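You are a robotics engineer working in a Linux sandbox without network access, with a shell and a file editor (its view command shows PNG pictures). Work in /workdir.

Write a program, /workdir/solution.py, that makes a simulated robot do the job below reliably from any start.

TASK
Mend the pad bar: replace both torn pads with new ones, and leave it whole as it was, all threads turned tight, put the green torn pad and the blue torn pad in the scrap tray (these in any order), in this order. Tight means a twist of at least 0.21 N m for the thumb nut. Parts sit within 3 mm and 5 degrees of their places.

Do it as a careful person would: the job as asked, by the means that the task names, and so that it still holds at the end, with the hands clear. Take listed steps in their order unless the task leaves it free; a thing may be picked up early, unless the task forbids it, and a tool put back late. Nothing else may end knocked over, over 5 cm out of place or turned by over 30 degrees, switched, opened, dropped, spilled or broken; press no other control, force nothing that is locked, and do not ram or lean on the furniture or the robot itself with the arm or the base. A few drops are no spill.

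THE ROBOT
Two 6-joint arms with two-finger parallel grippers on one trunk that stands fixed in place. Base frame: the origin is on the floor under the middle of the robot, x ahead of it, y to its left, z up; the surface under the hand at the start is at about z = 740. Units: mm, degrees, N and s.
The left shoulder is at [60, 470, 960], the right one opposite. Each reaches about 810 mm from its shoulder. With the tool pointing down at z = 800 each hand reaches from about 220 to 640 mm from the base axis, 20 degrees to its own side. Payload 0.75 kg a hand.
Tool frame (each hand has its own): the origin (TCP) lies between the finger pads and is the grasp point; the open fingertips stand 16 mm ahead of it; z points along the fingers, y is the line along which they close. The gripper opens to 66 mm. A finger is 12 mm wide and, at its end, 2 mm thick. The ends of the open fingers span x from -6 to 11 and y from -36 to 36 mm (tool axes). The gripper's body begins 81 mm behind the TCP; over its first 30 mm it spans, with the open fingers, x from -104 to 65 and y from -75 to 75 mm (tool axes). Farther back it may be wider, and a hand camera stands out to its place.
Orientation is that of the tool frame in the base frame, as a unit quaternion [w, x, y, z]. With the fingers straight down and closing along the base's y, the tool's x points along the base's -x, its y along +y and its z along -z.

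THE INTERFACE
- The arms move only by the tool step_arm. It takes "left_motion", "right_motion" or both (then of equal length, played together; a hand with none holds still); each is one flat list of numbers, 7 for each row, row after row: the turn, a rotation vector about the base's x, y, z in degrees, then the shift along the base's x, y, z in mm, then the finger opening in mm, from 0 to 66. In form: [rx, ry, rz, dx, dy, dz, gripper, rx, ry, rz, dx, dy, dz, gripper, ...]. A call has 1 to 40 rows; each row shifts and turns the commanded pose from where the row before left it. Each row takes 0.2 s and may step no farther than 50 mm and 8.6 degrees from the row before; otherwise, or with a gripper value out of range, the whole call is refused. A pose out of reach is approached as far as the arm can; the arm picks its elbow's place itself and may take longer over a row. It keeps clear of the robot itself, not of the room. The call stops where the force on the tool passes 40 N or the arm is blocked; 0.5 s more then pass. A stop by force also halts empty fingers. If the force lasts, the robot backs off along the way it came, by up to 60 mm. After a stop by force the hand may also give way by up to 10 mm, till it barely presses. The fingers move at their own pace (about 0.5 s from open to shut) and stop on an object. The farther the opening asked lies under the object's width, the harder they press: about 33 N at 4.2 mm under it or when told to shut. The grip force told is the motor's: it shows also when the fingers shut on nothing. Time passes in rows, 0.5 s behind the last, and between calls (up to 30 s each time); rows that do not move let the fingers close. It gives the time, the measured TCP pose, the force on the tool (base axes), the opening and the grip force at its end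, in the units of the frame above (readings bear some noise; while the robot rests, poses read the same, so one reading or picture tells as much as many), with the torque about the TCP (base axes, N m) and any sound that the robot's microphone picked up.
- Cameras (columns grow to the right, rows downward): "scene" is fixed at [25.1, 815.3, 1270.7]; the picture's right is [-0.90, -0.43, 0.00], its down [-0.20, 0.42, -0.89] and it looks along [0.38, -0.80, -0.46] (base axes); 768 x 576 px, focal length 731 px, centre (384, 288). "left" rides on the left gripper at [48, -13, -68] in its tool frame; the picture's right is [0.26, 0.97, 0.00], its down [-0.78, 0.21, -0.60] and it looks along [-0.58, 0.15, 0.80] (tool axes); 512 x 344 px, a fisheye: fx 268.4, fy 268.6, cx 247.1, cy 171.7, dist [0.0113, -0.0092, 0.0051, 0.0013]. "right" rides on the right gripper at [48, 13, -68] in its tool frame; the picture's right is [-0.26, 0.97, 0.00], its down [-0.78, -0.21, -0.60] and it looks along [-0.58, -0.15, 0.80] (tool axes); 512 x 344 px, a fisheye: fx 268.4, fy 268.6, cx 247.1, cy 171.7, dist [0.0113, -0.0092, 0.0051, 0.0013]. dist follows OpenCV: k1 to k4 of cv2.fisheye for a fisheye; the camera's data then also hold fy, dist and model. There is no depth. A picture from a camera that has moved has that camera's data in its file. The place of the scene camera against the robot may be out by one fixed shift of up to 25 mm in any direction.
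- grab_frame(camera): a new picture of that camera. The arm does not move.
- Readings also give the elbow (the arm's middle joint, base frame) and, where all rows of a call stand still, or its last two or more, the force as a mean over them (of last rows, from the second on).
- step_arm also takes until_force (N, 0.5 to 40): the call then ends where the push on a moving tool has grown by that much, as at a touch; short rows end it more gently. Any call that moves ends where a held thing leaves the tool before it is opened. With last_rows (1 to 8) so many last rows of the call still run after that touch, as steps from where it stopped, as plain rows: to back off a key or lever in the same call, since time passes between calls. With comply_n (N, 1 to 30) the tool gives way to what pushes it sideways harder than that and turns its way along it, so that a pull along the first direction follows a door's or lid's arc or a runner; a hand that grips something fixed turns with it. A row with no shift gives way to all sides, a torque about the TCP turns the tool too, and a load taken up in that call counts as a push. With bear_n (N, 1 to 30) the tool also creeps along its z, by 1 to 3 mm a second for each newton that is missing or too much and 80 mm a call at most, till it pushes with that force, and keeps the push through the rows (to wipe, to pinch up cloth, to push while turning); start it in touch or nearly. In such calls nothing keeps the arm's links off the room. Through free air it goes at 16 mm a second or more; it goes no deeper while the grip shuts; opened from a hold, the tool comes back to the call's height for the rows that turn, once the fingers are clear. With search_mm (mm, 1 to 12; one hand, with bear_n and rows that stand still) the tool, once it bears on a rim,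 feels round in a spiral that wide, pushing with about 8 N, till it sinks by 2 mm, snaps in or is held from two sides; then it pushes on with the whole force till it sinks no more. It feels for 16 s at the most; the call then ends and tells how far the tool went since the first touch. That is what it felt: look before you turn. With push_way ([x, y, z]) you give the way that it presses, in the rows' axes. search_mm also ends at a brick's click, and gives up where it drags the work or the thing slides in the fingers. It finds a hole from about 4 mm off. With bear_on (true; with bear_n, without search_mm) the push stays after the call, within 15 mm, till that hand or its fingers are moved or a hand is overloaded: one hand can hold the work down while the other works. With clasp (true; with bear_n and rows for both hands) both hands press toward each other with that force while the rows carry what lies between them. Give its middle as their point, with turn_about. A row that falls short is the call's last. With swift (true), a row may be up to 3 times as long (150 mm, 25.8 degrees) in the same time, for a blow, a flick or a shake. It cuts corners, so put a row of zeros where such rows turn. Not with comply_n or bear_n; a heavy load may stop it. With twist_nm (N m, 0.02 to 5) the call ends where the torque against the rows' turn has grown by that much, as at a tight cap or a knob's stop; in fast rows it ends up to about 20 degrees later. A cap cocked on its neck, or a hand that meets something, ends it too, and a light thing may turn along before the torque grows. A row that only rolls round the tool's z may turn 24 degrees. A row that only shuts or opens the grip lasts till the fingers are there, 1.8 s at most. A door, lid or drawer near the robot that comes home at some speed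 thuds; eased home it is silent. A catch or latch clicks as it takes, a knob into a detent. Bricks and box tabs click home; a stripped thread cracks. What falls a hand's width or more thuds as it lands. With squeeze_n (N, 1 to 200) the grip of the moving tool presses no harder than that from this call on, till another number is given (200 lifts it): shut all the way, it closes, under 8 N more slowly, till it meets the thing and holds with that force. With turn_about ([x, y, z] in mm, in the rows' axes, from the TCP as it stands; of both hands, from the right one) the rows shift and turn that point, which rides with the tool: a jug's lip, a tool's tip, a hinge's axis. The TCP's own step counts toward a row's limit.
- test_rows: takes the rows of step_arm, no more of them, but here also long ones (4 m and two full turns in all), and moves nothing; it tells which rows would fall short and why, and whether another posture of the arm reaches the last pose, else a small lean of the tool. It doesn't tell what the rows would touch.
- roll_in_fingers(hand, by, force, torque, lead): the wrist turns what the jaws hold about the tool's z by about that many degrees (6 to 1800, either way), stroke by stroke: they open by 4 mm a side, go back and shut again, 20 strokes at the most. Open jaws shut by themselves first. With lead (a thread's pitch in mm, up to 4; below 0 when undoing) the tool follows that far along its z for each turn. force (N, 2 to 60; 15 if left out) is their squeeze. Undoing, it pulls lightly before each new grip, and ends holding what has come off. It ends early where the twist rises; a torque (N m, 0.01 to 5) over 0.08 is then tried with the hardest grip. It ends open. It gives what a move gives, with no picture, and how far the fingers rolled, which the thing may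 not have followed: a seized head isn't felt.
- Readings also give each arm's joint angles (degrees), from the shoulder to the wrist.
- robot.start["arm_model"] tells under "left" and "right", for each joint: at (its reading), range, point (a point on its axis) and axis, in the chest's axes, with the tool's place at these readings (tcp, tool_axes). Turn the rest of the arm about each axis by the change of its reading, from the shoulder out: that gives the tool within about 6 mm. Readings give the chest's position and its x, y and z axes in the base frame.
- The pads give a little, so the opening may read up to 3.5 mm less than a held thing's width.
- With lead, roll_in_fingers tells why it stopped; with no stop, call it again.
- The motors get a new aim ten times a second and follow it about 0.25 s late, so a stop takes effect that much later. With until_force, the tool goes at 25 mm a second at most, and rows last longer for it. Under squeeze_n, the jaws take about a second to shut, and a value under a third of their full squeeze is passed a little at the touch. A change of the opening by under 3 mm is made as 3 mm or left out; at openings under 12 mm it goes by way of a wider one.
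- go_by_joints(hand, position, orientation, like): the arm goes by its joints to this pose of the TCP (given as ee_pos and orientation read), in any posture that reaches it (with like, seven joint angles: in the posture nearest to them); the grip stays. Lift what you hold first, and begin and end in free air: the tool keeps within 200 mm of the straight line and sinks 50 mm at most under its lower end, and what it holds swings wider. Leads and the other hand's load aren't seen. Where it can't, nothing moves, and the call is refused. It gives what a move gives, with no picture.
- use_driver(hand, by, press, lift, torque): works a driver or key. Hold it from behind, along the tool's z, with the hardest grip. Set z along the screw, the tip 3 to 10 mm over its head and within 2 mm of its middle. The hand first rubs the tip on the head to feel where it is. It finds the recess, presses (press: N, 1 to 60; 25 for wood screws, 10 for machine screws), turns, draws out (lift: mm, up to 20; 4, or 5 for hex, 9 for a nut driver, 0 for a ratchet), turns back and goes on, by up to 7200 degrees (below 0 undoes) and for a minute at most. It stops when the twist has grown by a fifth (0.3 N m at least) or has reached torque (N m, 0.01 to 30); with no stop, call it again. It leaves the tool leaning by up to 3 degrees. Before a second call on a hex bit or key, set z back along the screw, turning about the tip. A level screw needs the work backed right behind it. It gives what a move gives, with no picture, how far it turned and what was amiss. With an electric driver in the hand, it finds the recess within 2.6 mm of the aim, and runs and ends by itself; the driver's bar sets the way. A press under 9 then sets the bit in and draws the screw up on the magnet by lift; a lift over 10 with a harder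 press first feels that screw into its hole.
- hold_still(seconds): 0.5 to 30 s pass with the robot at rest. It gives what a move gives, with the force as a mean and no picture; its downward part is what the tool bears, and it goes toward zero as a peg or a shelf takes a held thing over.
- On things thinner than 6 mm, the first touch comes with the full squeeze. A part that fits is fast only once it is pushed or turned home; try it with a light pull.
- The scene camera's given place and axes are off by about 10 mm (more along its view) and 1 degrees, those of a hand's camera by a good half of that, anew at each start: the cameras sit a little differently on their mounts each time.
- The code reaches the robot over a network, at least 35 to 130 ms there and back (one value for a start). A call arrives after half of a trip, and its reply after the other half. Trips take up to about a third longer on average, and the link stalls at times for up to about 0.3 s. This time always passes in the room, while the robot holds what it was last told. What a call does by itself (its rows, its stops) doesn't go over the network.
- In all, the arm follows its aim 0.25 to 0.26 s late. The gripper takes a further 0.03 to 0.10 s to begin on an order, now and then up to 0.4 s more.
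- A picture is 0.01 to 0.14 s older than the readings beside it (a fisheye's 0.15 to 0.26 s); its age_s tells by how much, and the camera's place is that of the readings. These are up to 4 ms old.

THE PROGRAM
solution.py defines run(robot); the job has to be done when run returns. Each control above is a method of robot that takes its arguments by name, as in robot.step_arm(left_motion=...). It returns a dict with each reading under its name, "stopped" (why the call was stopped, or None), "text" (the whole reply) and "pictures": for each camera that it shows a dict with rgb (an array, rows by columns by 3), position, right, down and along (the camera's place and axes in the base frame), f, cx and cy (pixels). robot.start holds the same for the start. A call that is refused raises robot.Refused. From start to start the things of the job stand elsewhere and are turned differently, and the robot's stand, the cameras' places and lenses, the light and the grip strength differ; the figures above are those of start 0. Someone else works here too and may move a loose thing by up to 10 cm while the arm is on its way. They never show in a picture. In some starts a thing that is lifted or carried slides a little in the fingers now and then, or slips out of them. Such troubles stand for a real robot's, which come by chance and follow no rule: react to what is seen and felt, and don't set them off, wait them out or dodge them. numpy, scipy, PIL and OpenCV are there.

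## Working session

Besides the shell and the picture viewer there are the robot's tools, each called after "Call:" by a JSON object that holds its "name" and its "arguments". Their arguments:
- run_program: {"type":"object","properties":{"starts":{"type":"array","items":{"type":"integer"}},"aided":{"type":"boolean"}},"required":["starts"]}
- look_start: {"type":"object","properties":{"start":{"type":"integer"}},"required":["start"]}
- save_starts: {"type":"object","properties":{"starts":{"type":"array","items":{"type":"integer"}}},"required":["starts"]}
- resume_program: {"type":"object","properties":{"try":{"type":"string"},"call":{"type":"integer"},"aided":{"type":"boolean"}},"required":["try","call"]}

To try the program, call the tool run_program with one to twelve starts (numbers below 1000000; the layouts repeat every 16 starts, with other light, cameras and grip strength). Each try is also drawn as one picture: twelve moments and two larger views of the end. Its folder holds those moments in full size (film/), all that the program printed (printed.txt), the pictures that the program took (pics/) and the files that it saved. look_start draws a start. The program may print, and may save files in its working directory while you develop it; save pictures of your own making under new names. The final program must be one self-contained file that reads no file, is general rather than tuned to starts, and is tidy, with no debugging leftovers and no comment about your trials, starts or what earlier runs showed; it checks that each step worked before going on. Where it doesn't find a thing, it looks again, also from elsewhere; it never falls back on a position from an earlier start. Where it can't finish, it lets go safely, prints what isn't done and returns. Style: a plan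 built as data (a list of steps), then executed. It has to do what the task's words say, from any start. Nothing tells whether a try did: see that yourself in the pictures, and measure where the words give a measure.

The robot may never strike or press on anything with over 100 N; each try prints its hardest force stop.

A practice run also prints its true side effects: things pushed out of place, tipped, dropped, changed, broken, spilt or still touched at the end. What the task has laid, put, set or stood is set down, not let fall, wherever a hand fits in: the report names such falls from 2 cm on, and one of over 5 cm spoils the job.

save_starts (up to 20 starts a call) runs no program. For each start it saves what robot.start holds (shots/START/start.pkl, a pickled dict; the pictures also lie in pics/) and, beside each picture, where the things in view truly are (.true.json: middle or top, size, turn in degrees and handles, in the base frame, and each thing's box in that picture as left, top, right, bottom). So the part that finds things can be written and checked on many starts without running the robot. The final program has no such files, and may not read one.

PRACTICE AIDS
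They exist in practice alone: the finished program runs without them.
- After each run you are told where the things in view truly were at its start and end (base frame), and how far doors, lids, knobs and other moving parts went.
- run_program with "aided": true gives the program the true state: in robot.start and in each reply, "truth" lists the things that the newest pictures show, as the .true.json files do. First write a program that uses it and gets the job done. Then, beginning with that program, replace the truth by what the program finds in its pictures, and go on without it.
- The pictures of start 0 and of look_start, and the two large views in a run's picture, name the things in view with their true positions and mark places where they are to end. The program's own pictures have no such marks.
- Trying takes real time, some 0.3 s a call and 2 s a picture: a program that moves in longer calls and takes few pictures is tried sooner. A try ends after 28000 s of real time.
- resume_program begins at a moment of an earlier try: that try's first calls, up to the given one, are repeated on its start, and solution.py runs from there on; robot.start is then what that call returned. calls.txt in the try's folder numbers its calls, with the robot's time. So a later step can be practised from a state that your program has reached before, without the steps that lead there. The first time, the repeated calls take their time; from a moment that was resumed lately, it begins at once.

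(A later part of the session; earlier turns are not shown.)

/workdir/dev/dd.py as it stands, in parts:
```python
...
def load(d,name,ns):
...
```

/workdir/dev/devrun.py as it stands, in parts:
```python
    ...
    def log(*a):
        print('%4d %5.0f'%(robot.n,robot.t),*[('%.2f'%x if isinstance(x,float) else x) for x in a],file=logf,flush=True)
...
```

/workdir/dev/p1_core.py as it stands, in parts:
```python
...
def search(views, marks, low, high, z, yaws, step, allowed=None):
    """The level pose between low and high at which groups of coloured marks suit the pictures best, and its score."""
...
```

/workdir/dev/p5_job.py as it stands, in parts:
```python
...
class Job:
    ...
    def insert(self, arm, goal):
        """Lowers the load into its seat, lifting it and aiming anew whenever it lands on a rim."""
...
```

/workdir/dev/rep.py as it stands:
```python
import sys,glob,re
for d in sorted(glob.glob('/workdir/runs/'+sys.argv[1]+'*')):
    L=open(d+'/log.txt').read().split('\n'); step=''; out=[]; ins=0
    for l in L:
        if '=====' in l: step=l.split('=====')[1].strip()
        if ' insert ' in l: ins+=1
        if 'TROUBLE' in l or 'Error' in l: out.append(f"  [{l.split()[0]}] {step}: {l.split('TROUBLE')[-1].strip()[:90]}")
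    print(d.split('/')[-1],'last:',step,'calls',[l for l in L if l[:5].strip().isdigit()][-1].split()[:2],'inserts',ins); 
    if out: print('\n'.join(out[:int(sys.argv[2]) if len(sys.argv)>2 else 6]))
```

Call:
{"name": "run_program", "arguments": {"starts": [162,170,165,117,186,163], "aided": true}}

```text
start 162: the program ran to its end; ended at 1537 s after 1110 calls; force stops 0; side effects: none; picture: runs/060_start162/film.png
truly, at the start (base frame, mm): silicone pad middle [377.0, 39.0, 763.0], turned -57.0 degrees; silicone pad middle [485.0, 82.0, 783.0], turned -90.0 degrees; silicone pad middle [485.0, 18.0, 783.0], turned -90.0 degrees; silicone pad middle [315.0, -82.0, 763.0], turned -107.0 degrees; clamp plate middle [485.0, 50.0, 776.0], turned -90.0 degrees; steel spacer middle [485.0, 192.0, 792.0], turned -90.0 degrees; steel spacer middle [485.0, -92.0, 792.0], turned -90.0 degrees; thumb nut middle [485.0, 192.0, 813.0], turned -90.0 degrees; thumb nut middle [485.0, -92.0, 813.0], turned -90.0 degrees; torn pad middle [485.0, 146.0, 783.0], turned -90.0 degrees; torn pad middle [485.0, -46.0, 783.0], turned -90.0 degrees; scrap tray top [452.0, -359.0, 744.0], turned -96.0 degrees; scrap tray middle [452.0, -359.0, 755.0], turned -96.0 degrees; pad bar leaflet middle [678.0, 56.0, 873.0], turned -80.0 degrees
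truly, at the end (base frame, mm): silicone pad middle [485.0, 145.0, 783.0], turned -90.0 degrees; silicone pad middle [485.0, 82.0, 783.0], turned -90.0 degrees; silicone pad middle [485.0, 18.0, 783.0], turned -90.0 degrees; silicone pad middle [484.0, -46.0, 783.0], turned 0.0 degrees; clamp plate middle [485.0, 50.0, 776.0], turned -90.0 degrees; steel spacer middle [486.0, 192.0, 792.0], turned -94.0 degrees; steel spacer middle [484.0, -92.0, 792.0], turned -154.0 degrees; thumb nut middle [485.0, 192.0, 813.0], turned 76.0 degrees; thumb nut middle [485.0, -92.0, 813.0], turned -91.0 degrees; torn pad middle [466.0, -327.0, 767.0], turned -155.0 degrees; torn pad middle [461.0, -391.0, 767.0], turned -20.0 degrees; scrap tray top [452.0, -359.0, 744.0], turned -96.0 degrees; scrap tray middle [452.0, -359.0, 755.0], turned -96.0 degrees
steps 25 real 1226 s cpu 90 MB 306

start 170: the program ran to its end; ended at 2055 s after 1382 calls; force stops 0; side effects: none; picture: runs/060_start170/film.png
truly, at the start (base frame, mm): silicone pad middle [448.0, -95.0, 763.0], turned 129.0 degrees; silicone pad middle [535.0, 182.0, 783.0], turned -90.0 degrees; silicone pad middle [535.0, 118.0, 783.0], turned -90.0 degrees; silicone pad middle [470.0, -235.0, 763.0], turned -51.0 degrees; clamp plate middle [535.0, 150.0, 776.0], turned -90.0 degrees; steel spacer middle [535.0, 292.0, 792.0], turned -90.0 degrees; steel spacer middle [535.0, 8.0, 792.0], turned -90.0 degrees; thumb nut middle [535.0, 292.0, 813.0], turned -90.0 degrees; thumb nut middle [535.0, 8.0, 813.0], turned -90.0 degrees; torn pad middle [535.0, 246.0, 783.0], turned -90.0 degrees; torn pad middle [535.0, 54.0, 783.0], turned -90.0 degrees; scrap tray top [610.0, -175.0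, 744.0], turned -90.0 degrees; scrap tray middle [610.0, -175.0, 755.0], turned -90.0 degrees
truly, at the end (base frame, mm): silicone pad middle [536.0, 246.0, 783.0], turned 90.0 degrees; silicone pad middle [535.0, 182.0, 783.0], turned -90.0 degrees; silicone pad middle [535.0, 118.0, 783.0], turned -90.0 degrees; silicone pad middle [535.0, 54.0, 783.0], turned 0.0 degrees; clamp plate middle [535.0, 150.0, 776.0], turned -90.0 degrees; steel spacer middle [536.0, 291.0, 792.0], turned -121.0 degrees; steel spacer middle [535.0, 8.0, 792.0], turned -89.0 degrees; thumb nut middle [535.0, 292.0, 813.0], turned -54.0 degrees; thumb nut middle [535.0, 8.0, 813.0], turned 134.0 degrees; torn pad middle [590.0, -201.0, 767.0], turned -179.0 degrees; torn pad middle [621.0, -139.0, 767.0], turned -44.0 degrees; scrap tray top [609.0, -172.0, 744.0], turned -89.0 degrees
steps 25 real 1523 s cpu 98 MB 306

start 165: the program ran to its end; ended at 1486 s after 1048 calls; force stops 0; side effects: none; picture: runs/060_start165/film.png
truly, at the start (base frame, mm): silicone pad middle [339.0, 184.0, 763.0], turned -72.0 degrees; silicone pad middle [435.0, 132.0, 783.0], turned -90.0 degrees; silicone pad middle [435.0, 68.0, 783.0], turned -90.0 degrees; silicone pad middle [310.0, -348.0, 763.0], turned -50.0 degrees; clamp plate middle [435.0, 100.0, 776.0], turned -90.0 degrees; steel spacer middle [435.0, 242.0, 792.0], turned -90.0 degrees; steel spacer middle [435.0, -42.0, 792.0], turned -90.0 degrees; thumb nut middle [435.0, 242.0, 813.0], turned -90.0 degrees; thumb nut middle [435.0, -42.0, 813.0], turned -90.0 degrees; torn pad middle [435.0, 196.0, 783.0], turned -90.0 degrees; torn pad middle [435.0, 4.0, 783.0], turned -90.0 degrees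; scrap tray top [510.0, -225.0, 744.0], turned -90.0 degrees; pad bar leaflet middle [606.0, 173.0, 873.0], turned -92.0 degrees; scrap tray middle [510.0, -225.0, 755.0], turned -90.0 degrees
truly, at the end (base frame, mm): silicone pad middle [436.0, 195.0, 783.0], turned -90.0 degrees; silicone pad middle [435.0, 132.0, 783.0], turned -90.0 degrees; silicone pad middle [435.0, 68.0, 783.0], turned -90.0 degrees; silicone pad middle [435.0, 3.0, 783.0], turned -180.0 degrees; clamp plate middle [435.0, 100.0, 776.0], turned -90.0 degrees; steel spacer middle [435.0, 242.0, 792.0], turned -150.0 degrees; steel spacer middle [434.0, -42.0, 792.0], turned 166.0 degrees; thumb nut middle [435.0, 242.0, 813.0], turned -20.0 degrees; thumb nut middle [435.0, -42.0, 813.0], turned -80.0 degrees; torn pad middle [499.0, -257.0, 767.0], turned -150.0 degrees; torn pad middle [500.0, -192.0, 767.0], turned 0.0 degrees; scrap tray top [510.0, -225.0, 744.0], turned -90.0 degrees; scrap tray middle [510.0, -225.0, 755.0], turned -90.0 degrees; pad bar leaflet middle [606.0, 173.0, 873.0], turned -92.0 degrees
steps 25 real 1138 s cpu 78 MB 305

start 117: the program ran to its end; ended at 1462 s after 1047 calls; force stops 0; side effects: none; picture: runs/060_start117/film.png
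truly, at the start (base frame, mm): silicone pad middle [339.0, 184.0, 763.0], turned -72.0 degrees; silicone pad middle [435.0, 132.0, 783.0], turned -90.0 degrees; silicone pad middle [435.0, 68.0, 783.0], turned -90.0 degrees; silicone pad middle [310.0, -348.0, 763.0], turned -50.0 degrees; clamp plate middle [435.0, 100.0, 776.0], turned -90.0 degrees; steel spacer middle [435.0, 242.0, 792.0], turned -90.0 degrees; steel spacer middle [435.0, -42.0, 792.0], turned -90.0 degrees; thumb nut middle [435.0, 242.0, 813.0], turned -90.0 degrees; thumb nut middle [435.0, -42.0, 813.0], turned -90.0 degrees; torn pad middle [435.0, 196.0, 783.0], turned -90.0 degrees; torn pad middle [435.0, 4.0, 783.0], turned -90.0 degrees; scrap tray top [510.0, -225.0, 744.0], turned -90.0 degrees; pad bar leaflet middle [606.0, 173.0, 873.0], turned -92.0 degrees; scrap tray middle [510.0, -225.0, 755.0], turned -90.0 degrees
truly, at the end (base frame, mm): silicone pad middle [435.0, 196.0, 783.0], turned -90.0 degrees; silicone pad middle [435.0, 132.0, 783.0], turned -90.0 degrees; silicone pad middle [435.0, 68.0, 783.0], turned -90.0 degrees; silicone pad middle [436.0, 4.0, 783.0], turned 180.0 degrees; clamp plate middle [436.0, 100.0, 776.0], turned -90.0 degrees; steel spacer middle [435.0, 242.0, 792.0], turned -151.0 degrees; steel spacer middle [434.0, -42.0, 792.0], turned 61.0 degrees; thumb nut middle [435.0, 242.0, 813.0], turned -39.0 degrees; thumb nut middle [435.0, -42.0, 813.0], turned -41.0 degrees; torn pad middle [500.0, -256.0, 767.0], turned -150.0 degrees; torn pad middle [501.0, -191.0, 767.0], turned 0.0 degrees; scrap tray top [510.0, -225.0, 744.0], turned -90.0 degrees; scrap tray middle [510.0, -225.0, 755.0], turned -90.0 degrees; pad bar leaflet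 middle [606.0, 173.0, 873.0], turned -92.0 degrees
steps 25 real 1121 s cpu 79 MB 305

start 186: the program ran to its end; ended at 2414 s after 1665 calls; force stops 0; side effects: none; picture: runs/060_start186/film.png
truly, at the start (base frame, mm): silicone pad middle [448.0, -95.0, 763.0], turned 129.0 degrees; silicone pad middle [535.0, 182.0, 783.0], turned -90.0 degrees; silicone pad middle [535.0, 118.0, 783.0], turned -90.0 degrees; silicone pad middle [470.0, -235.0, 763.0], turned -51.0 degrees; clamp plate middle [535.0, 150.0, 776.0], turned -90.0 degrees; steel spacer middle [535.0, 292.0, 792.0], turned -90.0 degrees; steel spacer middle [535.0, 8.0, 792.0], turned -90.0 degrees; thumb nut middle [535.0, 292.0, 813.0], turned -90.0 degrees; thumb nut middle [535.0, 8.0, 813.0], turned -90.0 degrees; torn pad middle [535.0, 246.0, 783.0], turned -90.0 degrees; torn pad middle [535.0, 54.0, 783.0], turned -90.0 degrees; scrap tray top [610.0, -175.0, 744.0], turned -90.0 degrees
truly, at the end (base frame, mm): silicone pad middle [536.0, 246.0, 783.0], turned 90.0 degrees; silicone pad middle [535.0, 182.0, 783.0], turned -90.0 degrees; silicone pad middle [535.0, 118.0, 783.0], turned -90.0 degrees; silicone pad middle [535.0, 54.0, 783.0], turned 0.0 degrees; clamp plate middle [534.0, 151.0, 776.0], turned -90.0 degrees; steel spacer middle [536.0, 292.0, 792.0], turned -150.0 degrees; steel spacer middle [535.0, 8.0, 792.0], turned 120.0 degrees; thumb nut middle [535.0, 292.0, 813.0], turned -53.0 degrees; thumb nut middle [535.0, 8.0, 813.0], turned -45.0 degrees; torn pad middle [590.0, -206.0, 767.0], turned -180.0 degrees; torn pad middle [612.0, -142.0, 767.0], turned -30.0 degrees; scrap tray top [610.0, -175.0, 744.0], turned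 -90.0 degrees
fit right nut: the right nut does not go in
fit right nut: the right nut does not sit right
fit right nut: the right nut does not go in
start right nut: the right nut has not gone down
steps 25 real 1906 s cpu 131 MB 297

start 163: the program ran to its end; ended at 1863 s after 1277 calls; force stops 0; side effects: none; picture: runs/060_start163/film.png
truly, at the start (base frame, mm): silicone pad middle [418.0, -76.0, 763.0], turned -32.0 degrees; silicone pad middle [485.0, 232.0, 783.0], turned -90.0 degrees; silicone pad middle [485.0, 168.0, 783.0], turned -90.0 degrees; silicone pad middle [440.0, -233.0, 763.0], turned 130.0 degrees; clamp plate middle [485.0, 200.0, 776.0], turned -90.0 degrees; steel spacer middle [485.0, 342.0, 792.0], turned -90.0 degrees; steel spacer middle [485.0, 58.0, 792.0], turned -90.0 degrees; thumb nut middle [485.0, 342.0, 813.0], turned -90.0 degrees; thumb nut middle [485.0, 58.0, 813.0], turned -90.0 degrees; torn pad middle [485.0, 296.0, 783.0], turned -90.0 degrees; torn pad middle [485.0, 104.0, 783.0], turned -90.0 degrees; scrap tray top [560.0, -125.0, 744.0], turned -90.0 degrees; pad bar leaflet middle [690.0, 264.0, 873.0], turned -88.0 degrees; scrap tray middle [560.0, -125.0, 755.0], turned -90.0 degrees
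truly, at the end (base frame, mm): silicone pad middle [486.0, 296.0, 783.0], turned 90.0 degrees; silicone pad middle [485.0, 232.0, 783.0], turned -90.0 degrees; silicone pad middle [485.0, 168.0, 783.0], turned -90.0 degrees; silicone pad middle [485.0, 104.0, 783.0], turned 90.0 degrees; clamp plate middle [485.0, 201.0, 776.0], turned -90.0 degrees; steel spacer middle [485.0, 342.0, 792.0], turned -151.0 degrees; steel spacer middle [484.0, 58.0, 792.0], turned -94.0 degrees; thumb nut middle [485.0, 342.0, 813.0], turned -66.0 degrees; thumb nut middle [485.0, 58.0, 813.0], turned -105.0 degrees; torn pad middle [539.0, -156.0, 767.0], turned -179.0 degrees; torn pad middle [572.0, -90.0, 767.0], turned -44.0 degrees; scrap tray top [560.0, -125.0, 744.0], turned -90.0 degrees; pad bar leaflet middle [690.0, 264.0, 873.0], turned -88.0 degrees
steps 25 real 1425 s cpu 92 MB 298
```

```bash
cd /workdir; cat > dev/tw.py <<'E'
import glob,re,sys,numpy as np
for f in sorted(glob.glob(f'/workdir/runs/{sys.argv[1]}*/log.txt')):
    S={}; cur=[]
    for l in open(f):
        m=re.search(r'===== (\d+) (.*)',l)
        if m: s=int(m[1]); nm=m[2]; continue
        if ' torque ' in l: cur.append([float(x) for x in l.split()[-3:]])
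        elif re.match(r' *\d+ +\d+ screw ',l):
            S.setdefault((s,nm),[]).append([cur,float(l.split()[-1]),'']); cur=[]
        elif ' YAW ' in l: S[s,nm][-1][2]=l.split()[3]
    print(f.split('/')[3])
    for (s,nm),r in S.items():
        if s<16: continue
        last=0; out=[]
        for c,p,y in r:
            if p>last: out.append(' '.join('%02d'%(100*x[0]) for x in c[-6:])+' d%.1f y%s +%g'%(c[-1][2],y[:-3],p-last))
            last=p
        print('  ',s,nm[6],'n',len(r),'drag %.2f'%r[-1][0][-1][1],' | '.join(out))
E
python3 dev/tw.py 060; python3 dev/rep.py 060
```

```text
060_start117
   16 l n 9 drag 0.14 07 04 13 20 40 44 d0.3 y-35 +0.5 | 22 42 d0.2 y-40 +0.5
   17 r n 6 drag 0.13 63 d0.2 y-41 +0.5 | 51 d0.5 y-41 +0.5
   18 l n 2 drag 0.14 51 d1.3 y-39 +0.5 | 19 46 d0.1 y-39 +0.5
   19 r n 2 drag 0.13 53 d0.5 y-41 +0.5 | 45 d0.1 y-41 +0.5
   20 r n 2 drag 0.13 56 d3.7 y-41 +0.5 | 57 d0.4 y-41 +0.5
   21 l n 2 drag 0.14 61 d1.4 y-39 +0.5 | 16 48 d0.3 y-39 +0.5
060_start162
   16 l n 10 drag 0.13 -1 08 11 34 37 44 d0.3 y84 +0.5 | 36 39 57 d0.2 y76 +0.5
   17 r n 6 drag 0.15 22 24 32 32 34 37 d0.4 y-79 +0.25 | 36 20 54 d3.4 y-91 +0.5 | 34 d4.7 y-91 +0.13 | 25 22 56 d1.9 y-91 +0.5
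   18 l n 5 drag 0.13 52 d0.4 y76 +0.5 | 33 d5.0 y76 +0.12 | 28 d4.9 y76 +0.13 | 38 d4.8 y76 +0.13 | 33 d5.0 y76 +0.12
   19 r n 2 drag 0.15 56 d0.3 y-91 +0.5 | 28 44 d4.4 y-91 +0.5
   20 r n 2 drag 0.15 64 d2.7 y-91 +0.5 | 30 22 48 d2.8 y-91 +0.5
   21 l n 5 drag 0.13 46 d0.9 y76 +0.5 | 35 d4.1 y76 +0.12 | 37 d4.4 y76 +0.13 | 35 d5.0 y76 +0.13 | 32 d4.5 y76 +0.12
060_start163
   16 l n 10 drag 0.13 21 26 31 31 37 37 d0.8 y-56 +0.25 | 46 d2.4 y-66 +0.5 | 50 d2.2 y-66 +0.5
   17 r n 12 drag 0.12 16 27 35 23 24 46 d2.6 y-105 +0.5 | 62 d0.3 y-105 +0.5
   18 l n 3 drag 0.13 51 d0.2 y-66 +0.5 | 38 28 d5.5 y-66 +0.12 | 50 d2.9 y-66 +0.5
   19 r n 2 drag 0.12 59 d1.5 y-105 +0.5 | 53 d0.8 y-105 +0.5
   20 r n 2 drag 0.12 54 d1.9 y-105 +0.5 | 52 d0.8 y-105 +0.5
   21 l n 2 drag 0.13 48 d0.2 y-66 +0.5 | 46 d2.6 y-66 +0.5
060_start165
   16 l n 9 drag 0.14 -4 -5 28 08 32 53 d2.2 y-10 +0.5 | 39 27 28 46 d0.2 y-20 +0.5
   17 r n 5 drag 0.17 21 21 35 26 28 36 d1.8 y-71 +0.25 | 36 40 53 d2.9 y-80 +0.5 | 15 48 d0.7 y-80 +0.5
   18 l n 2 drag 0.14 49 d2.0 y-20 +0.5 | 44 d3.1 y-20 +0.5
   19 r n 2 drag 0.17 43 d3.2 y-80 +0.5 | 12 40 d4.7 y-80 +0.5
   20 r n 2 drag 0.17 59 d3.6 y-80 +0.5 | 12 44 d2.4 y-80 +0.5
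   21 l n 2 drag 0.14 53 d2.3 y-20 +0.5 | 49 d4.1 y-20 +0.5
060_start170
   16 l n 9 drag 0.14 06 05 25 31 37 43 d0.9 y-51 +0.5 | 34 42 d2.1 y-54 +0.5
   17 r n 12 drag 0.06 30 45 d0.4 y134 +0.5 | 47 d0.5 y134 +0.5
   18 l n 2 drag 0.14 46 d0.5 y-54 +0.5 | 45 d4.9 y-54 +0.5
   19 r n 2 drag 0.06 56 d1.1 y134 +0.5 | 39 56 d0.5 y134 +0.5
   20 r n 2 drag 0.06 51 d1.6 y134 +0.5 | 40 44 d0.9 y134 +0.5
   21 l n 2 drag 0.14 55 d1.8 y-54 +0.5 | 40 d0.6 y-54 +0.5
060_start186
   16 l n 9 drag 0.13 16 21 28 27 33 44 d1.3 y-45 +0.5 | 56 d1.2 y-53 +0.5
   17 r n 12 drag 0.12 06 21 33 53 d1.6 y-45 +0.5 | 54 d0.8 y-45 +0.5
   18 l n 2 drag 0.13 46 d0.4 y-53 +0.5 | 46 d0.9 y-53 +0.5
   19 r n 2 drag 0.12 46 d1.1 y-45 +0.5 | 38 44 d1.3 y-45 +0.5
   20 r n 2 drag 0.12 51 d1.6 y-45 +0.5 | 43 d0.3 y-45 +0.5
   21 l n 2 drag 0.13 56 d1.1 y-53 +0.5 | 51 d0.8 y-53 +0.5
060_start117 last: 24 withdraw calls ['1029', '1455'] inserts 10
060_start162 last: 24 withdraw calls ['1085', '1532'] inserts 13
060_start163 last: 24 withdraw calls ['1257', '1857'] inserts 13
060_start165 last: 24 withdraw calls ['1031', '1478'] inserts 10
060_start170 last: 24 withdraw calls ['1364', '2049'] inserts 17
060_start186 last: 24 withdraw calls ['1639', '2408'] inserts 41
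  [746] 13 fit right nut: the right nut does not go in
  [832] 13 fit right nut: the right nut does not sit right
  [956] 13 fit right nut: the right nut does not go in
  [1188] 14 start right nut: the right nut has not gone down
```

```bash
cd /workdir; sed -n '/===== 13/,/===== 15/p' runs/060_start186/log.txt | grep -E 'insert|seat|TROUBLE|=====|take|screw|hold|pull|down' | cut -c1-190 | head -150
```

```text
 632  1034 ===== 13 fit right nut
 638  1045 take right nut left [ 1.09  0.43  0.87  0.24  0.06 -0.04]
 643  1050 hold right nut [-0.27  0.4   0.02  0.07 -1.58 -0.05]
 646  1056 hold right nut [-0.13  0.33 -0.02  0.3  -1.43  0.03]
 651  1064 hold right nut [-0.12  0.36 -0.06  0.17 -1.37  0.09]
 651  1064 insert right nut [-0.43  0.09  8.03] [ 1.88 -2.28  4.16] [ 3.62 -3.35  2.61  0.65  0.17  1.01]
 654  1067 hold right nut [-0.13  0.36 -0.04  0.2  -1.48  0.08]
 658  1071 hold right nut [-0.1   0.36 -0.07  0.19 -1.43  0.08]
 658  1071 insert right nut [ 0.41 -0.36  7.31] [ 1.48 -1.15  2.62] [ 0.61 -0.27  2.22  0.26 -0.42  0.3 ]
 661  1074 hold right nut [-0.12  0.36 -0.04  0.19 -1.48  0.06]
 665  1079 hold right nut [-0.14  0.36 -0.03  0.19 -1.4   0.09]
 665  1079 insert right nut [-0.01 -0.31  7.53] [ 1.31 -1.39  2.67] [ 2.01 -2.07  1.76  0.97  0.32  0.86]
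 668  1082 hold right nut [-0.13  0.36 -0.06  0.15 -1.48  0.08]
 675  1092 hold right nut [-0.15  0.37 -0.04  0.14 -1.52  0.05]
 675  1092 insert right nut [ 0.21 -0.35  7.22] [ 2.68 -2.87  7.07] [ 2.26 -0.61  5.33  0.56  0.01  0.49]
 678  1094 hold right nut [-0.13  0.36 -0.04  0.21 -1.48  0.1 ]
 685  1104 hold right nut [-0.12  0.35 -0.08  0.18 -1.56  0.05]
 685  1104 insert right nut [1.48 0.89 5.68] [ 3.26 -0.33  3.55] [ 1.64  0.28  2.56  0.76 -0.12  1.11]
 688  1107 hold right nut [-0.1   0.36 -0.09  0.15 -1.46  0.08]
 692  1112 hold right nut [-0.11  0.35 -0.09  0.24 -1.45  0.12]
 692  1112 insert right nut [-0.26 -0.18  8.03] [ 0.43 -1.6   2.36] [ 1.42 -1.7   1.91  0.66 -0.    0.6 ]
 695  1115 hold right nut [-0.11  0.36 -0.06  0.16 -1.46  0.08]
 699  1120 hold right nut [-0.11  0.35 -0.07  0.26 -1.51  0.15]
 699  1120 insert right nut [-0.06  0.22  8.46] [0.23 0.07 3.38] [-1.46  2.84  3.43  0.67 -0.3   0.32]
 702  1123 hold right nut [-0.12  0.36 -0.05  0.22 -1.49  0.09]
 706  1128 hold right nut [-0.11  0.35 -0.07  0.25 -1.43  0.15]
 706  1128 insert right nut [-0.13  0.05  8.66] [ 0.77 -0.83  3.65] [-0.77 -1.16  2.14  0.75  0.05  0.4 ]
 709  1131 hold right nut [-0.1   0.35 -0.07  0.2  -1.45  0.08]
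 716  1142 hold right nut [-0.24  0.37  0.01  0.09 -1.92  0.04]
 716  1142 insert right nut [ 0.51 -1.13 10.17] [ 2.09 -2.09  0.6 ] [ 3.98 -0.77 -0.88  0.65 -0.15  0.96]
 719  1145 hold right nut [-0.21  0.38  0.01  0.11 -1.88  0.12]
 726  1156 hold right nut [-0.21  0.35 -0.01  0.24 -1.95  0.12]
 726  1156 insert right nut [ 0.85 -0.62  8.72] [ 2.2 -1.9  4.3] [-0.48 -0.12  3.95  0.24  0.47  0.91]
 729  1159 hold right nut [-0.22  0.37  0.01  0.15 -1.94  0.05]
 736  1169 hold right nut [-0.23  0.38  0.    0.1  -1.92  0.08]
 736  1169 insert right nut [-0.71  0.35  4.71] [ 3.32 -2.4   4.51] [ 3.79 -3.07  2.88  0.55 -0.1   0.88]
 739  1172 hold right nut [-0.19  0.39 -0.01  0.02 -1.83 -0.02]
 745  1181 hold right nut [-0.2   0.35  0.    0.21 -1.94  0.07]
 745  1181 insert right nut [-0.18  0.46  7.1 ] [ 1.14 -0.75  3.76] [ 0.78  2.27  3.81  0.51 -0.18  0.21]
 746  1183 TROUBLE the right nut does not go in
 750  1185 hold right nut [-0.19  0.38 -0.02  0.07 -1.86  0.02]
 753  1187 hold right nut [-0.2   0.37  0.    0.13 -1.83  0.03]
 756  1194 hold right nut [-0.35  0.44  0.27 -0.08 -2.29 -0.12]
 758  1198 down right nut [ 0.52 -0.69 -1.5  -0.09 -0.07 -0.02] [-10.3   1.2   4.6]
 769  1216 take right nut left [ 0.4   0.14  0.74  0.03 -0.08 -0.01]
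 774  1220 hold right nut [ 0.27  0.2   1.39 -0.95 -0.4  -1.74]
 777  1226 hold right nut [ 0.37  0.24  1.46 -0.73 -0.39 -1.29]
 784  1238 hold right nut [ 0.17  0.34  1.71  0.02 -0.8   0.03]
 784  1238 insert right nut [ 1.08 -0.27  8.14] [ 1.72 -0.18 -2.02] [ 3.75 -0.83 -2.54  0.84  0.31 -0.53]
 787  1240 hold right nut [ 0.16  0.34  1.79  0.   -0.54  0.06]
 794  1251 hold right nut [ 0.35  0.23  1.53 -0.97 -0.52 -1.52]
 794  1251 insert right nut [ 0.06 -1.01  8.32] [ 1.43 -3.97  4.19] [ 1.37 -4.33  4.66  0.45  0.16  2.44]
 797  1254 hold right nut [ 0.29  0.24  1.61 -0.97 -0.64 -1.48]
 801  1259 hold right nut [ 0.2   0.27  1.74 -0.77 -0.73 -1.18]
 801  1259 insert right nut [ 0.44 -0.08  8.79] [ 1.71 -1.49  2.49] [ 2.29 -1.75  2.12  0.66  0.06  0.33]
 804  1262 hold right nut [ 0.26  0.23  1.64 -0.91 -0.72 -1.45]
 808  1267 hold right nut [ 0.26  0.22  1.64 -0.86 -0.68 -1.38]
 808  1267 insert right nut [0.25 0.4  7.19] [ 2.02 -1.53  4.29] [1.98 0.62 2.46 0.6  0.42 1.03]
 811  1270 hold right nut [ 0.22  0.27  1.7  -0.85 -0.67 -1.26]
 818  1281 hold right nut [ 0.09  0.35  1.89  0.02 -0.71  0.09]
 818  1281 insert right nut [ 1.54 -0.37 11.09] [ 2.12 -1.94  2.99] [ 0.8  -0.74  2.36  0.08  0.18 -0.9 ]
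 821  1284 hold right nut [ 0.17  0.28  1.77 -0.75 -0.72 -1.1 ]
 827  1292 hold right nut [ 0.26  0.25  1.65 -0.92 -0.58 -1.31]
 827  1292 insert right nut [0.01 0.25 7.03] [ 2.05 -0.65  1.64] [ 2.7  -0.54  0.75  0.97  0.31  0.96]
 832  1298 seat right nut [ 2.   0.2 -3.1] 0.19
 832  1298 TROUBLE the right nut does not sit right
 839  1307 seat right nut [ 2.03 -0.5  -3.15] 0.38
 842  1311 seat right nut [ 2.33 -0.22 -2.63] 0.04
 845  1316 take right nut left [-1.15  0.54 -0.53  0.1   0.09  0.05]
 849  1320 hold right nut [-0.8   0.5  -0.71  0.05 -1.11  0.5 ]
 849  1320 pull 14.50 [ 2.52 -0.32 16.32  0.76  0.09  0.72]
 852  1322 hold right nut [-0.8   0.52 -0.77 -0.22 -1.25  0.25]
 855  1326 hold right nut [-0.85  0.42 -0.52  0.47 -1.4   0.45]
 862  1338 hold right nut [-0.98  0.3  -0.33  0.57 -2.11  0.2 ]
 862  1338 insert right nut [-0.01 -0.44  7.87] [ 1.78 -1.74 -2.05] [ 2.78 -2.19 -2.15 -0.62 -0.06  0.29]
 865  1340 hold right nut [-0.99  0.33 -0.35  0.16 -2.22 -0.25]
 872  1351 hold right nut [-0.89  0.28 -0.44  0.69 -2.21  0.28]
 872  1351 insert right nut [-0.93 -0.04  5.06] [ 1.63 -1.35  2.57] [ 1.88 -0.9   2.32  0.13  0.09 -0.32]
 875  1353 hold right nut [-1.02  0.29 -0.29  0.64 -2.27  0.17]
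 880  1361 hold right nut [-1.    0.26 -0.3   0.81 -2.39  0.37]
 880  1361 insert right nut [ 0.47 -0.5   7.89] [ 1.05 -2.13  2.08] [ 0.69 -2.46  2.32 -0.06  0.28 -0.01]
 883  1363 hold right nut [-0.96  0.33 -0.36  0.52 -2.24  0.14]
 888  1370 hold right nut [-1.01  0.23 -0.34  0.88 -2.4   0.21]
 888  1370 insert right nut [-0.15  0.04  8.12] [-0.05 -1.21  2.77] [ 0.41  0.38  2.39 -0.12  0.77  0.14]
 891  1373 hold right nut [-1.02  0.18 -0.28 -1.23 -2.41 -2.07]
 898  1384 hold right nut [-1.1   0.06 -0.3  -1.11 -2.48 -2.26]
 898  1384 insert right nut [ 1.19  0.16 10.06] [ 1.97 -1.83  4.08] [ 0.19 -1.06  3.51 -0.02  0.48  0.63]
 901  1387 hold right nut [-1.    0.25 -0.31  0.87 -2.33  0.29]
 906  1394 hold right nut [-0.99  0.24 -0.34  0.97 -2.37  0.48]
 906  1394 insert right nut [-0.04 -0.38  7.32] [ 1.48 -1.22  2.24] [ 2.17 -1.08  2.26  0.22  0.1   0.17]
 909  1396 hold right nut [-0.96  0.32 -0.36  0.66 -2.31  0.28]
 913  1401 hold right nut [-0.98  0.25 -0.34  0.82 -2.34  0.31]
 913  1401 insert right nut [0.15 0.37 7.95] [ 1.36 -1.97  2.06] [ 1.34  0.29  2.24 -0.12  0.33  0.72]
 916  1404 hold right nut [-0.96  0.32 -0.38  0.67 -2.32  0.36]
 921  1411 hold right nut [-0.96  0.28 -0.36  0.74 -2.31  0.4 ]
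 921  1411 insert right nut [ 0.27 -0.25  8.41] [ 0.66 -1.46  2.39] [-0.26 -2.17  2.37 -0.06  0.47  0.58]
 924  1414 hold right nut [-0.93  0.3  -0.38  0.71 -2.27  0.35]
 929  1421 hold right nut [-1.02  0.2  -0.35  0.08 -2.46 -0.71]
 929  1421 insert right nut [0.4  0.24 8.94] [ 1.04 -0.37  2.59] [ 2.49  0.82  2.37 -0.14  0.37  1.84]
 932  1423 hold right nut [-1.02  0.32 -0.28  0.61 -2.41  0.21]
 937  1430 hold right nut [-0.98  0.29 -0.35  0.67 -2.4   0.38]
 937  1430 insert right nut [ 0.1  -0.34  7.83] [ 1.77 -2.93  2.6 ] [-0.52 -1.44  2.56  0.01  0.13  0.12]
 940  1433 hold right nut [-0.98  0.32 -0.34  0.53 -2.35  0.16]
 945  1440 hold right nut [-1.06  0.26 -0.27  0.62 -2.53  0.12]
 945  1440 insert right nut [0.5  0.16 8.86] [ 2.3  -0.9   0.82] [ 3.03 -2.27  0.67 -0.12  0.11  0.75]
 948  1443 hold right nut [-0.97  0.31 -0.33  0.61 -2.4   0.2 ]
 955  1453 hold right nut [-0.95  0.33 -0.36  0.5  -2.3   0.23]
 955  1453 insert right nut [ 0.65 -1.17  6.52] [ 1.73 -2.66  2.24] [ 2.39 -0.1   2.12 -0.31  0.2   0.85]
 956  1455 TROUBLE the right nut does not go in
 960  1458 hold right nut [-1.    0.3  -0.31  0.63 -2.41  0.19]
 963  1460 hold right nut [-0.99  0.34 -0.31  0.42 -2.36  0.11]
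 966  1467 hold right nut [-0.8   0.3  -0.38  0.74 -2.25  0.32]
 968  1471 down right nut [ 0.34 -0.94  2.88 -0.31 -0.24 -0.05] [-4.2 13.   6.7]
 981  1493 take right nut right [-0.09  0.8   0.65  0.35  0.07 -0.23]
 986  1498 hold right nut [-0.2  -0.14  1.26  0.03 -1.09 -0.04]
 989  1502 hold right nut [-0.05 -0.09  1.19 -0.5  -0.97 -0.68]
 996  1514 hold right nut [-0.2  -0.13  1.26  0.01 -1.75 -0.13]
 996  1514 insert right nut [0.16 0.28 9.6 ] [ 0.14  1.05 -2.23] [ 1.32  0.98 -2.19  0.51 -0.79 -0.64]
1001  1519 seat right nut [ 0.06  0.96 -2.6 ] 0.39
1001  1519 ===== 14 start right nut
1006  1530 seat right nut [ 2.03 -0.18 -2.83] 0.17
1015  1544 screw 2305.75 29.80 [-0.13  2.33 19.88] [0.17] 0
1021  1552 screw 2245.75 29.80 [-0.2   3.23 19.01] [0.05] 0
1027  1561 screw 2185.75 29.80 [-0.23  2.4  20.5 ] [0.2] 0
1033  1569 screw 2125.75 29.60 [-0.49  3.28 19.26] [0.13] 0
1039  1578 screw 2065.75 29.60 [-0.13  2.47 19.23] [0.21] 0
1046  1588 screw 2005.75 29.60 [-0.2   2.41 16.63] [0.11] 0
1052  1597 screw 1945.75 29.40 [-0.15  2.28 20.21] [0.11] 0
1058  1607 screw 1885.75 29.10 [-0.15  1.89 20.22] [0.12] 0
1064  1616 screw 1825.75 29.10 [-0.05  2.15 20.14] [0.15] 0
1071  1626 screw 1765.75 29.00 [-0.17  3.26 18.9 ] [0.08] 0
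1078  1637 screw 1705.75 29.00 [-0.34  2.81 18.62] [0.09] 0
1084  1645 screw 1645.75 29.10 [-0.01  1.61 19.85] [0.19] 0
1091  1656 screw 1585.75 28.90 [-0.62  3.63 17.33] [0.08] 0
1099  1668 screw 1525.75 29.10 [-0.03  2.13 18.94] [0.1] 0
1106  1678 screw 1465.75 29.10 [-0.1   2.   19.79] [0.11] 0
1112  1687 screw 1405.75 29.00 [-0.42  2.74 20.78] [0.15] 0
1119  1697 screw 1345.75 29.00 [-0.46  2.9  18.26] [0.15] 0
1125  1706 screw 1285.75 29.00 [-0.27  2.65 21.29] [0.18] 0
1131  1714 screw 1225.75 29.10 [-0.37  2.26 19.52] [0.18] 0
1138  1724 screw 1165.75 29.10 [-0.17  2.05 19.38] [0.16] 0
1144  1733 screw 1105.75 29.00 [-0.37  2.71 20.06] [0.17] 0
1150  1741 screw 1045.75 29.00 [-0.4   3.44 19.54] [0.13] 0
1156  1750 screw 985.75 29.00 [-0.56  3.15 20.28] [0.15] 0
1163  1760 screw 925.75 29.00 [-0.78  4.1  16.81] [0.1] 0
1170  1770 screw 865.75 29.00 [-0.73  2.9  17.3 ] [0.19] 0
1177  1780 screw 805.75 29.10 [-0.26  2.41 19.83] [0.11] 0
1183  1790 screw 783.33 28.90 [-3.08  3.24 14.62] [0.1] 0
1188  1794 seat right nut [ 2.39 -0.56 -3.42] 0.04
1188  1794 TROUBLE the right nut has not gone down
```

```bash
cd /workdir; grep -E ' seat |=====|TROUBLE|insert plate' runs/060_start186/log.txt | cut -c1-150 | head -80; cat dev/d3.py; cat dev/ns.py
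```

```text
   0     0 ===== 0 survey
  82   121 ===== 1 unscrew left nut
  87   140 seat left nut [-0.08  0.02 -0.32] 0.38
 139   240 ===== 2 remove left spacer
 142   248 seat left spacer [ 0. -0.  0.] 0.00
 160   273 ===== 3 unscrew right nut
 163   279 seat right nut [ 0.57 -0.4  -0.61] 0.36
 341   597 ===== 4 remove right spacer
 344   603 seat right spacer [ 0. -0.  0.] 0.00
 362   630 ===== 5 remove plate
 365   636 seat plate [-0.    0.09  0.15] 0.32
 388   666 ===== 6 remove torn green pad
 391   670 seat torn green pad [-0.18  0.29  0.3 ] 0.17
 410   697 ===== 7 remove torn blue pad
 413   708 seat torn blue pad [-0.03  0.08 -0.26] 0.46
 433   738 ===== 8 fit new blue pad
 483   816 seat new blue pad [ 0.64 -0.64  0.67] 0.87
 483   816 ===== 9 fit new green pad
 545   912 seat new green pad [0.42 0.26 0.12] 0.12
 545   912 ===== 10 fit plate
 564   936 insert plate [-0.02  0.05 47.69] [-0.28  0.34 36.54] [-0.74  0.73 36.91  0.16 -0.59  0.03]
 567   940 insert plate [-0.02  0.05 47.69] [-0.88  0.35  0.76] [-0.7   0.89  0.27  0.2  -0.73  0.03]
 572   946 seat plate [-1.31  1.49  0.55] 0.79
 572   946 ===== 11 fit left spacer
 600   984 seat left spacer [0. 0. 0.] 0.00
 600   984 ===== 12 fit right spacer
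 632  1034 seat right spacer [0. 0. 0.] 0.00
 632  1034 ===== 13 fit right nut
 746  1183 TROUBLE the right nut does not go in
 832  1298 seat right nut [ 2.   0.2 -3.1] 0.19
 832  1298 TROUBLE the right nut does not sit right
 839  1307 seat right nut [ 2.03 -0.5  -3.15] 0.38
 842  1311 seat right nut [ 2.33 -0.22 -2.63] 0.04
 956  1455 TROUBLE the right nut does not go in
1001  1519 seat right nut [ 0.06  0.96 -2.6 ] 0.39
1001  1519 ===== 14 start right nut
1006  1530 seat right nut [ 2.03 -0.18 -2.83] 0.17
1188  1794 seat right nut [ 2.39 -0.56 -3.42] 0.04
1188  1794 TROUBLE the right nut has not gone down
1195  1804 seat right nut [ 2.61 -0.89 -0.41] 0.23
1204  1816 seat right nut [ 1.62 -0.74 -0.47] 0.39
1204  1816 ===== 15 fit left nut
1231  1853 seat left nut [ 0.57 -0.02 -1.52] 0.21
1231  1853 ===== 16 screw left nut
1234  1860 seat left nut [-0.51  0.83 -1.09] 0.40
1390  2021 seat left nut [-0.61  1.   -1.27] 0.43
1390  2021 ===== 17 screw right nut
1393  2028 seat right nut [ 1.34 -0.42 -0.57] 0.09
1475  2146 seat right nut [ 1.64 -0.1  -2.91] 0.13
1475  2146 ===== 18 screw left nut
1478  2154 seat left nut [-0.46  0.85 -1.72] 0.01
1493  2173 seat left nut [-0.43  0.69 -1.23] 0.23
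1493  2173 ===== 19 screw right nut
1496  2180 seat right nut [ 1.74 -0.6  -2.55] 0.17
1511  2199 seat right nut [ 1.37 -0.27 -2.44] 0.42
1511  2199 ===== 20 screw right nut
1514  2202 seat right nut [ 1.84 -0.57 -2.31] 0.34
1528  2220 seat right nut [ 1.49  0.03 -2.39] 0.10
1528  2220 ===== 21 screw left nut
1531  2229 seat left nut [-0.35  0.76 -1.26] 0.15
1546  2248 seat left nut [-0.58  0.72 -1.21] 0.27
1546  2248 ===== 22 scrap torn green pad
1590  2322 ===== 23 scrap torn blue pad
1639  2408 ===== 24 withdraw
exec(open('/workdir/dev/dd.py').read().split("if __name__")[0])
rows=[]
for d,name,ns in drops():
    if sys.argv[1] in name and len(ns)==6:
        job,t,views,tr=load(d,name,ns); b=job.bench; rec=[]; b.note=lambda w,t,s,f: rec.append((f.found*f.share**2,'%.0f:%d/%.2f'%(s,f.found,f.share))); t0=time.time()
        T0=t.T; T1=(b.discover(t,views[:3],150)+[(0,None)])[0][1]; top=lambda:' '.join(list(dict.fromkeys(x[1] for x in sorted(rec)[::-1]))[:3]); r1=top(); rec.clear()
        e=lambda T:'None' if T is None else '%s tilt %.0f yaw %.0f'%(np.round(apply(T,Z*t.kind.height/2)-tr['c'],1),tilt(T),heading(T[:3,2]))
        t.T=shift(*(tr['c']-t.middle+3))@T0; m,T=(b.discover(t,views[3:],25)+[(0,None)])[0]
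        print(d[-2:],name[:5],'true tilt',tr['tilt'],'z %.0f'%tr['c'][2],'|',e(T1),r1,'|',e(T),"merit %.0f"%m,top(),'%.1fs'%(time.time()-t0),flush=True)
        ims=[]; n=400 if name=='plate' else 130 if 'pad' in name else 80
        for v in views[3:]:
            im=draw(v,t.bodies(T) if T is not None else [],b.bodies(t)+v.fingers(),2); ims.append(cv2.resize(cv2.getRectSubPix(im,(2*n,2*n),tuple(2*float(x) for x in v.pixel(tr['c']))),(160,160),interpolation=cv2.INTER_AREA))
        r=np.hstack(ims); cv2.putText(r,f"{d[-2:]} {tr['tilt']} z{tr['c'][2]:.0f}",(2,12),0,.45,(0,255,255),1); rows.append(r)
rows+=[rows[0]*0]*(-len(rows)%3); cv2.imwrite('/tmp/g.png',np.vstack([np.hstack(rows[i:i+3]) for i in range(0,len(rows),3)]))
import glob,re,sys,numpy as np
np.set_printoptions(precision=1,suppress=True,linewidth=200)
arr=lambda l:[np.array(x.split(),float) for x in re.findall(r'\[([^\]]*)\]',l)]
rows=[]
for f in sorted(g for p in sys.argv[1:] for g in glob.glob(f'/workdir/runs/{p}*/log.txt')):
    L=open(f).read().split('\n')
    for i,l in enumerate(L):
        if re.search(r' insert \w+ nut',l):
            a=arr(l); nx=next((m for m in L[i+1:i+8] if ' seat ' in m or ' insert ' in m or 'TROUBLE' in m),'')
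            rows.append((a[1][2],a[2][2],np.hypot(*a[2][:2]),arr(nx)[0][2] if ' seat ' in nx else np.nan,f.split('/')[-2],l.split()[0]))
for r in sorted(rows,key=lambda r:r[0]+r[1])[-32:]: print('%5.1f %5.1f lat %4.1f seat %4.1f %s %s'%r)
A=np.array([r[:4] for r in rows if r[3]==r[3]]); print(len(A),A.mean(0),A.std(0),A.min(0),A.max(0))
```

```bash
cd /workdir; cat > dev/sb.py <<'E'
import glob,re,sys,pickle,numpy as np
np.set_printoptions(precision=2,suppress=True,linewidth=200)
arr=lambda l:np.array(re.search(r'\[([^\]]*)\]',l)[1].split(),float)
A={'first':[],'tight':[],'free':[]}; P=[]
for f in sorted(glob.glob(f'/workdir/runs/{sys.argv[1]}*/log.txt')):
    s=0; seen=set()
    for l in open(f):
        m=re.search(r'===== (\d+)',l)
        if m: s=int(m[1]); continue
        if re.search(r' seat \w+ nut',l):
            k='first' if s in(1,3) else 'tight' if s==18 or s==19 else 'free' if s in(13,15) else None
            if k and (s not in seen): A[k].append([*arr(l),int(f.split('/')[3].split('start')[1])]); seen.add(s)
for k,v in A.items():
    v=np.array(v); print(k,len(v),'mean',v[:,:3].mean(0),'sd',v[:,:3].std(0),'zmin/max',v[:,2].min(),v[:,2].max(),'lat max',np.sort(np.hypot(*v[:,:2].T))[-4:])
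E
python3 dev/sb.py '0[56]'; python3 - <<'E'
import pickle,glob
f=sorted(glob.glob('/workdir/runs/060_start186/shot*.pkl'))
import sys; sys.path.insert(0,'/workdir')
s=pickle.load(open([x for x in f if '1496' in x or '1495' in x][0],'rb'))
for t in s['truth']: print({k:v for k,v in t.items() if k!='box'})
for k,t in s['state']['things'].items(): print(k,t['T'][:3,3].round(2),t['firm'])
E
```

```text
first 128 mean [ 0.04 -0.08 -0.35] sd [0.21 0.18 0.35] zmin/max -1.08 0.58 lat max [0.7  0.72 0.81 0.92]
tight 66 mean [ 0.05  0.23 -0.86] sd [0.63 0.43 0.55] zmin/max -2.55 0.59 lat max [1.48 1.52 1.74 1.84]
free 82 mean [ 0.36  0.14 -1.35] sd [0.53 0.37 0.55] zmin/max -3.1 -0.04 lat max [1.45 1.58 1.73 2.01]
{'name': 'silicone pad', 'centre': [536.0, 246.0, 783.0], 'size': [48.0, 48.0, 46.0], 'yaw': 90.0, 'tilt': 0, 'foot_top_z': [760.0, 806.0]}
{'name': 'silicone pad', 'centre': [535.0, 182.0, 783.0], 'size': [48.0, 48.0, 46.0], 'yaw': -90.0, 'tilt': 0, 'foot_top_z': [760.0, 806.0]}
{'name': 'silicone pad', 'centre': [535.0, 118.0, 783.0], 'size': [48.0, 48.0, 46.0], 'yaw': -90.0, 'tilt': 0, 'foot_top_z': [760.0, 806.0]}
{'name': 'silicone pad', 'centre': [535.0, 54.0, 783.0], 'size': [48.0, 48.0, 46.0], 'yaw': 0.0, 'tilt': 0, 'foot_top_z': [760.0, 806.0]}
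{'name': 'clamp plate', 'centre': [534.0, 151.0, 776.0], 'size': [316.0, 54.0, 8.0], 'yaw': -90.0, 'tilt': 0, 'foot_top_z': [772.0, 780.0]}
{'name': 'steel spacer', 'centre': [536.0, 292.0, 792.0], 'size': [18.0, 17.0, 24.0], 'yaw': -150.0, 'tilt': 0, 'foot_top_z': [780.0, 804.0]}
{'name': 'steel spacer', 'centre': [535.0, 8.0, 792.0], 'size': [18.0, 17.0, 24.0], 'yaw': 120.0, 'tilt': 0, 'foot_top_z': [780.0, 804.0]}
{'name': 'thumb nut', 'centre': [535.0, 292.0, 813.0], 'size': [31.0, 31.0, 19.0], 'yaw': -53.0, 'tilt': 0, 'foot_top_z': [804.0, 823.0]}
{'name': 'thumb nut', 'centre': [535.0, 8.0, 813.0], 'size': [31.0, 31.0, 19.0], 'yaw': -45.0, 'tilt': 0, 'foot_top_z': [804.0, 823.0]}
{'name': 'torn pad', 'centre': [461.0, 503.0, 763.0], 'size': [48.0, 48.0, 46.0], 'yaw': -90.0, 'tilt': 0, 'foot_top_z': [740.0, 786.0]}
{'name': 'torn pad', 'centre': [368.0, 441.0, 763.0], 'size': [48.0, 48.0, 46.0], 'yaw': -150.0, 'tilt': 0, 'foot_top_z': [740.0, 786.0]}
{'name': 'scrap tray', 'top': [610.0, -175.0, 744.0], 'size': [164.0, 114.0], 'yaw': -90.0}
{'name': 'scrap tray', 'centre': [610.0, -175.0, 755.0], 'size': [170.0, 120.0, 30.0], 'yaw': -90.0, 'tilt': 0, 'foot_top_z': [740.0, 770.0]}
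{'name': 'pad bar leaflet', 'centre': [832.0, 147.0, 873.0], 'size': [420.0, 193.0, 265.0], 'yaw': -92.0, 'tilt': 0, 'foot_top_z': [740.0, 1005.0]}
bar [539.89 147.77 740.  ] True
plate [538.58 149.26 772.  ] True
tray [ 617.99 -181.18  740.  ] False
leaflet [836.56 145.68 740.  ] False
left spacer [539.93 289.77 780.  ] False
left nut [539.5  290.46 804.  ] False
right spacer [539.85   5.77 780.  ] False
right nut [541.49   5.68 804.  ] False
torn green pad [465.57 500.46 740.  ] False
new green pad [540.34 244.03 760.  ] True
red pad [539.9  179.77 760.  ] True
white pad [539.88 115.77 760.  ] True
torn blue pad [373.73 440.81 740.  ] False
new blue pad [540.51  51.13 760.  ] True
```

```bash
cd /workdir; cat dev/rp.py; sed -n '/^class Fit/,/^def plane/p' dev/p1_core.py | head -120
```

```text
exec(open('/workdir/dev/mm.py').read().split("if __name__=='__main__' and len(sys.argv)>1:\n  ims")[0])
def replay(base,run,names,width=66):
    job,a,v,tr=shot(base); d=pickle.load(open(base,'rb')); M=inv(a.forward(a.q))@View(d['pic']).T; views=[]
    for n in names:
        pic=json.load(open(f'/workdir/runs/{run}/pics/{n}.json')); pic['rgb']=cv2.imread(f'/workdir/runs/{run}/pics/{n}.png')[...,::-1].copy()
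        H=View(pic).T@inv(M); H[:3,:3]=Rotation.from_matrix(H[:3,:3]).as_matrix()
        q=a.posture(H); a.q=a.solve(H,q if q is not None else a.q,a.forward); a.width=width; a.robot.pic=pic; views.append(job.look(a))
    return job,a,views
if __name__=='__main__':
    job,a,views=replay('/workdir/runs/050_start117/shot0881.pkl','049_start117',[f'{n}_right' for n in (882,889,892,895,898,901,905)])
    b=job.bench; t=b.things['right nut']; b.note=lambda w,t,s,f: print(w,'%.0f'%s,f.found,'%.2f'%f.share,f.x)
    print(b.refit(t,views[0].update(),t.T,[1.5,1.5,3,2,2,10]) is not None)
    T=b.discover(t,views[1:4],150); print(gap(t.T,T)); t.put(T,ASTRAY); T=b.discover(t,views[4:],25); print(T[:3,3],tilt(T)); b.judge(t,T); print(t.place)
    v=views[0]; T=b.seat(t)@yawed(0); T=b.refit(t,v,T,[1.5,1.5,3,2,2,10])
    if T is not None:
      p,n,i,o=visible_edges(v,t.bodies(T),b.bodies(t)+v.fingers()); u=v.pixel(p); off,ok=seek_edges(v,u,n,i,o,3)
      for uu,nn,ii,oo in zip(u[~ok],n[~ok],i[~ok],o[~ok]): print(list(COLOUR)[ii],list(COLOUR)[oo],[int(100*v.suits(uu+nn*s,ii)) for s in (-4,-3,-2,-1,0)],[int(100*v.suits(uu+nn*s,oo)) for s in (1,2,3,4)],v.img[tuple(np.rint(uu-2*nn).astype(int)[::-1])])
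class Fit:
    """Moves a model, against a prior, until its edges lie on those in one or more pictures.

    edges(D) gives (view, points, normals, inner, outer) for each picture, for the model moved by D.
    The prior is six standard deviations, or a covariance, of shift and turn about pivot.
    """

    def __init__(self, edges, pivot, prior, spans):
        prior = np.asarray(prior, float)
        weight = inv(prior if prior.ndim == 2 else np.diag(prior ** 2))
        pivot = np.array(pivot, float)
        self.x, self.D, self.info = np.zeros(6), np.eye(4), np.zeros((6, 6))
        self.found, self.share = 0, 0.0
        for span in spans:
            matches, total = [], 0
            for view, points, n, inner, outer in edges(self.D):
                total += len(points)
                if len(points):
                    u = view.pixel(points)
                    offset, ok = seek_edges(view, u, n, inner, outer, span)
                    matches.append((view, apply(inv(self.D), points[ok]), n[ok], ((u * n).sum(1) + offset)[ok]))
            if sum(len(m[1]) for m in matches) < 6:
                return

            def misses(x):
                D = twist(x, pivot)
                return np.concatenate([(v.pixel(apply(D, p)) * n).sum(1) - goal for v, p, n, goal in matches])

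            for scale in np.geomspace(span, max(span / 6, .6), 6):
                r = misses(self.x)
                J = np.column_stack([(misses(self.x + e) - r) * 100 for e in np.eye(6) * .01])
                Jw = J.T / (1 + (r / scale) ** 2) ** 2 / max(scale, 1) ** 2
                self.info = Jw @ J
                self.x = self.x - np.linalg.solve(self.info + weight, Jw @ r + weight @ self.x)
            self.D = twist(self.x, pivot)
        self.found = int((abs(misses(self.x)) < 1.2).sum())
        self.share = self.found / total


def fit_bodies(views, bodies, others, pivot, prior, spans=(10, 5, 3)):
    def edges(D):
        moved = [(solid, D @ T) for solid, T in bodies]
        return [(view, *visible_edges(view, moved, others + view.fingers())) for view in views]

    return Fit(edges, pivot, prior, spans)


def layer(views, cells, z, colour):
    """For each picture, how well the cells at height z suit a colour, and whether it shows them.

    The table's colour stands for whatever is expected behind the cells.
    """
    points = np.concatenate([cells, np.full_like(cells[..., :1], z)], -1)
    pixels, shown = zip(*(view.shows(points) for view in views))
    like = [view.suits(u, view.coarse(view.known, u) if colour == "table" else COLOUR[colour])
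            for view, u in zip(views, pixels)]
    return np.array(like), np.array(shown)


def plane(low, high, step):
```

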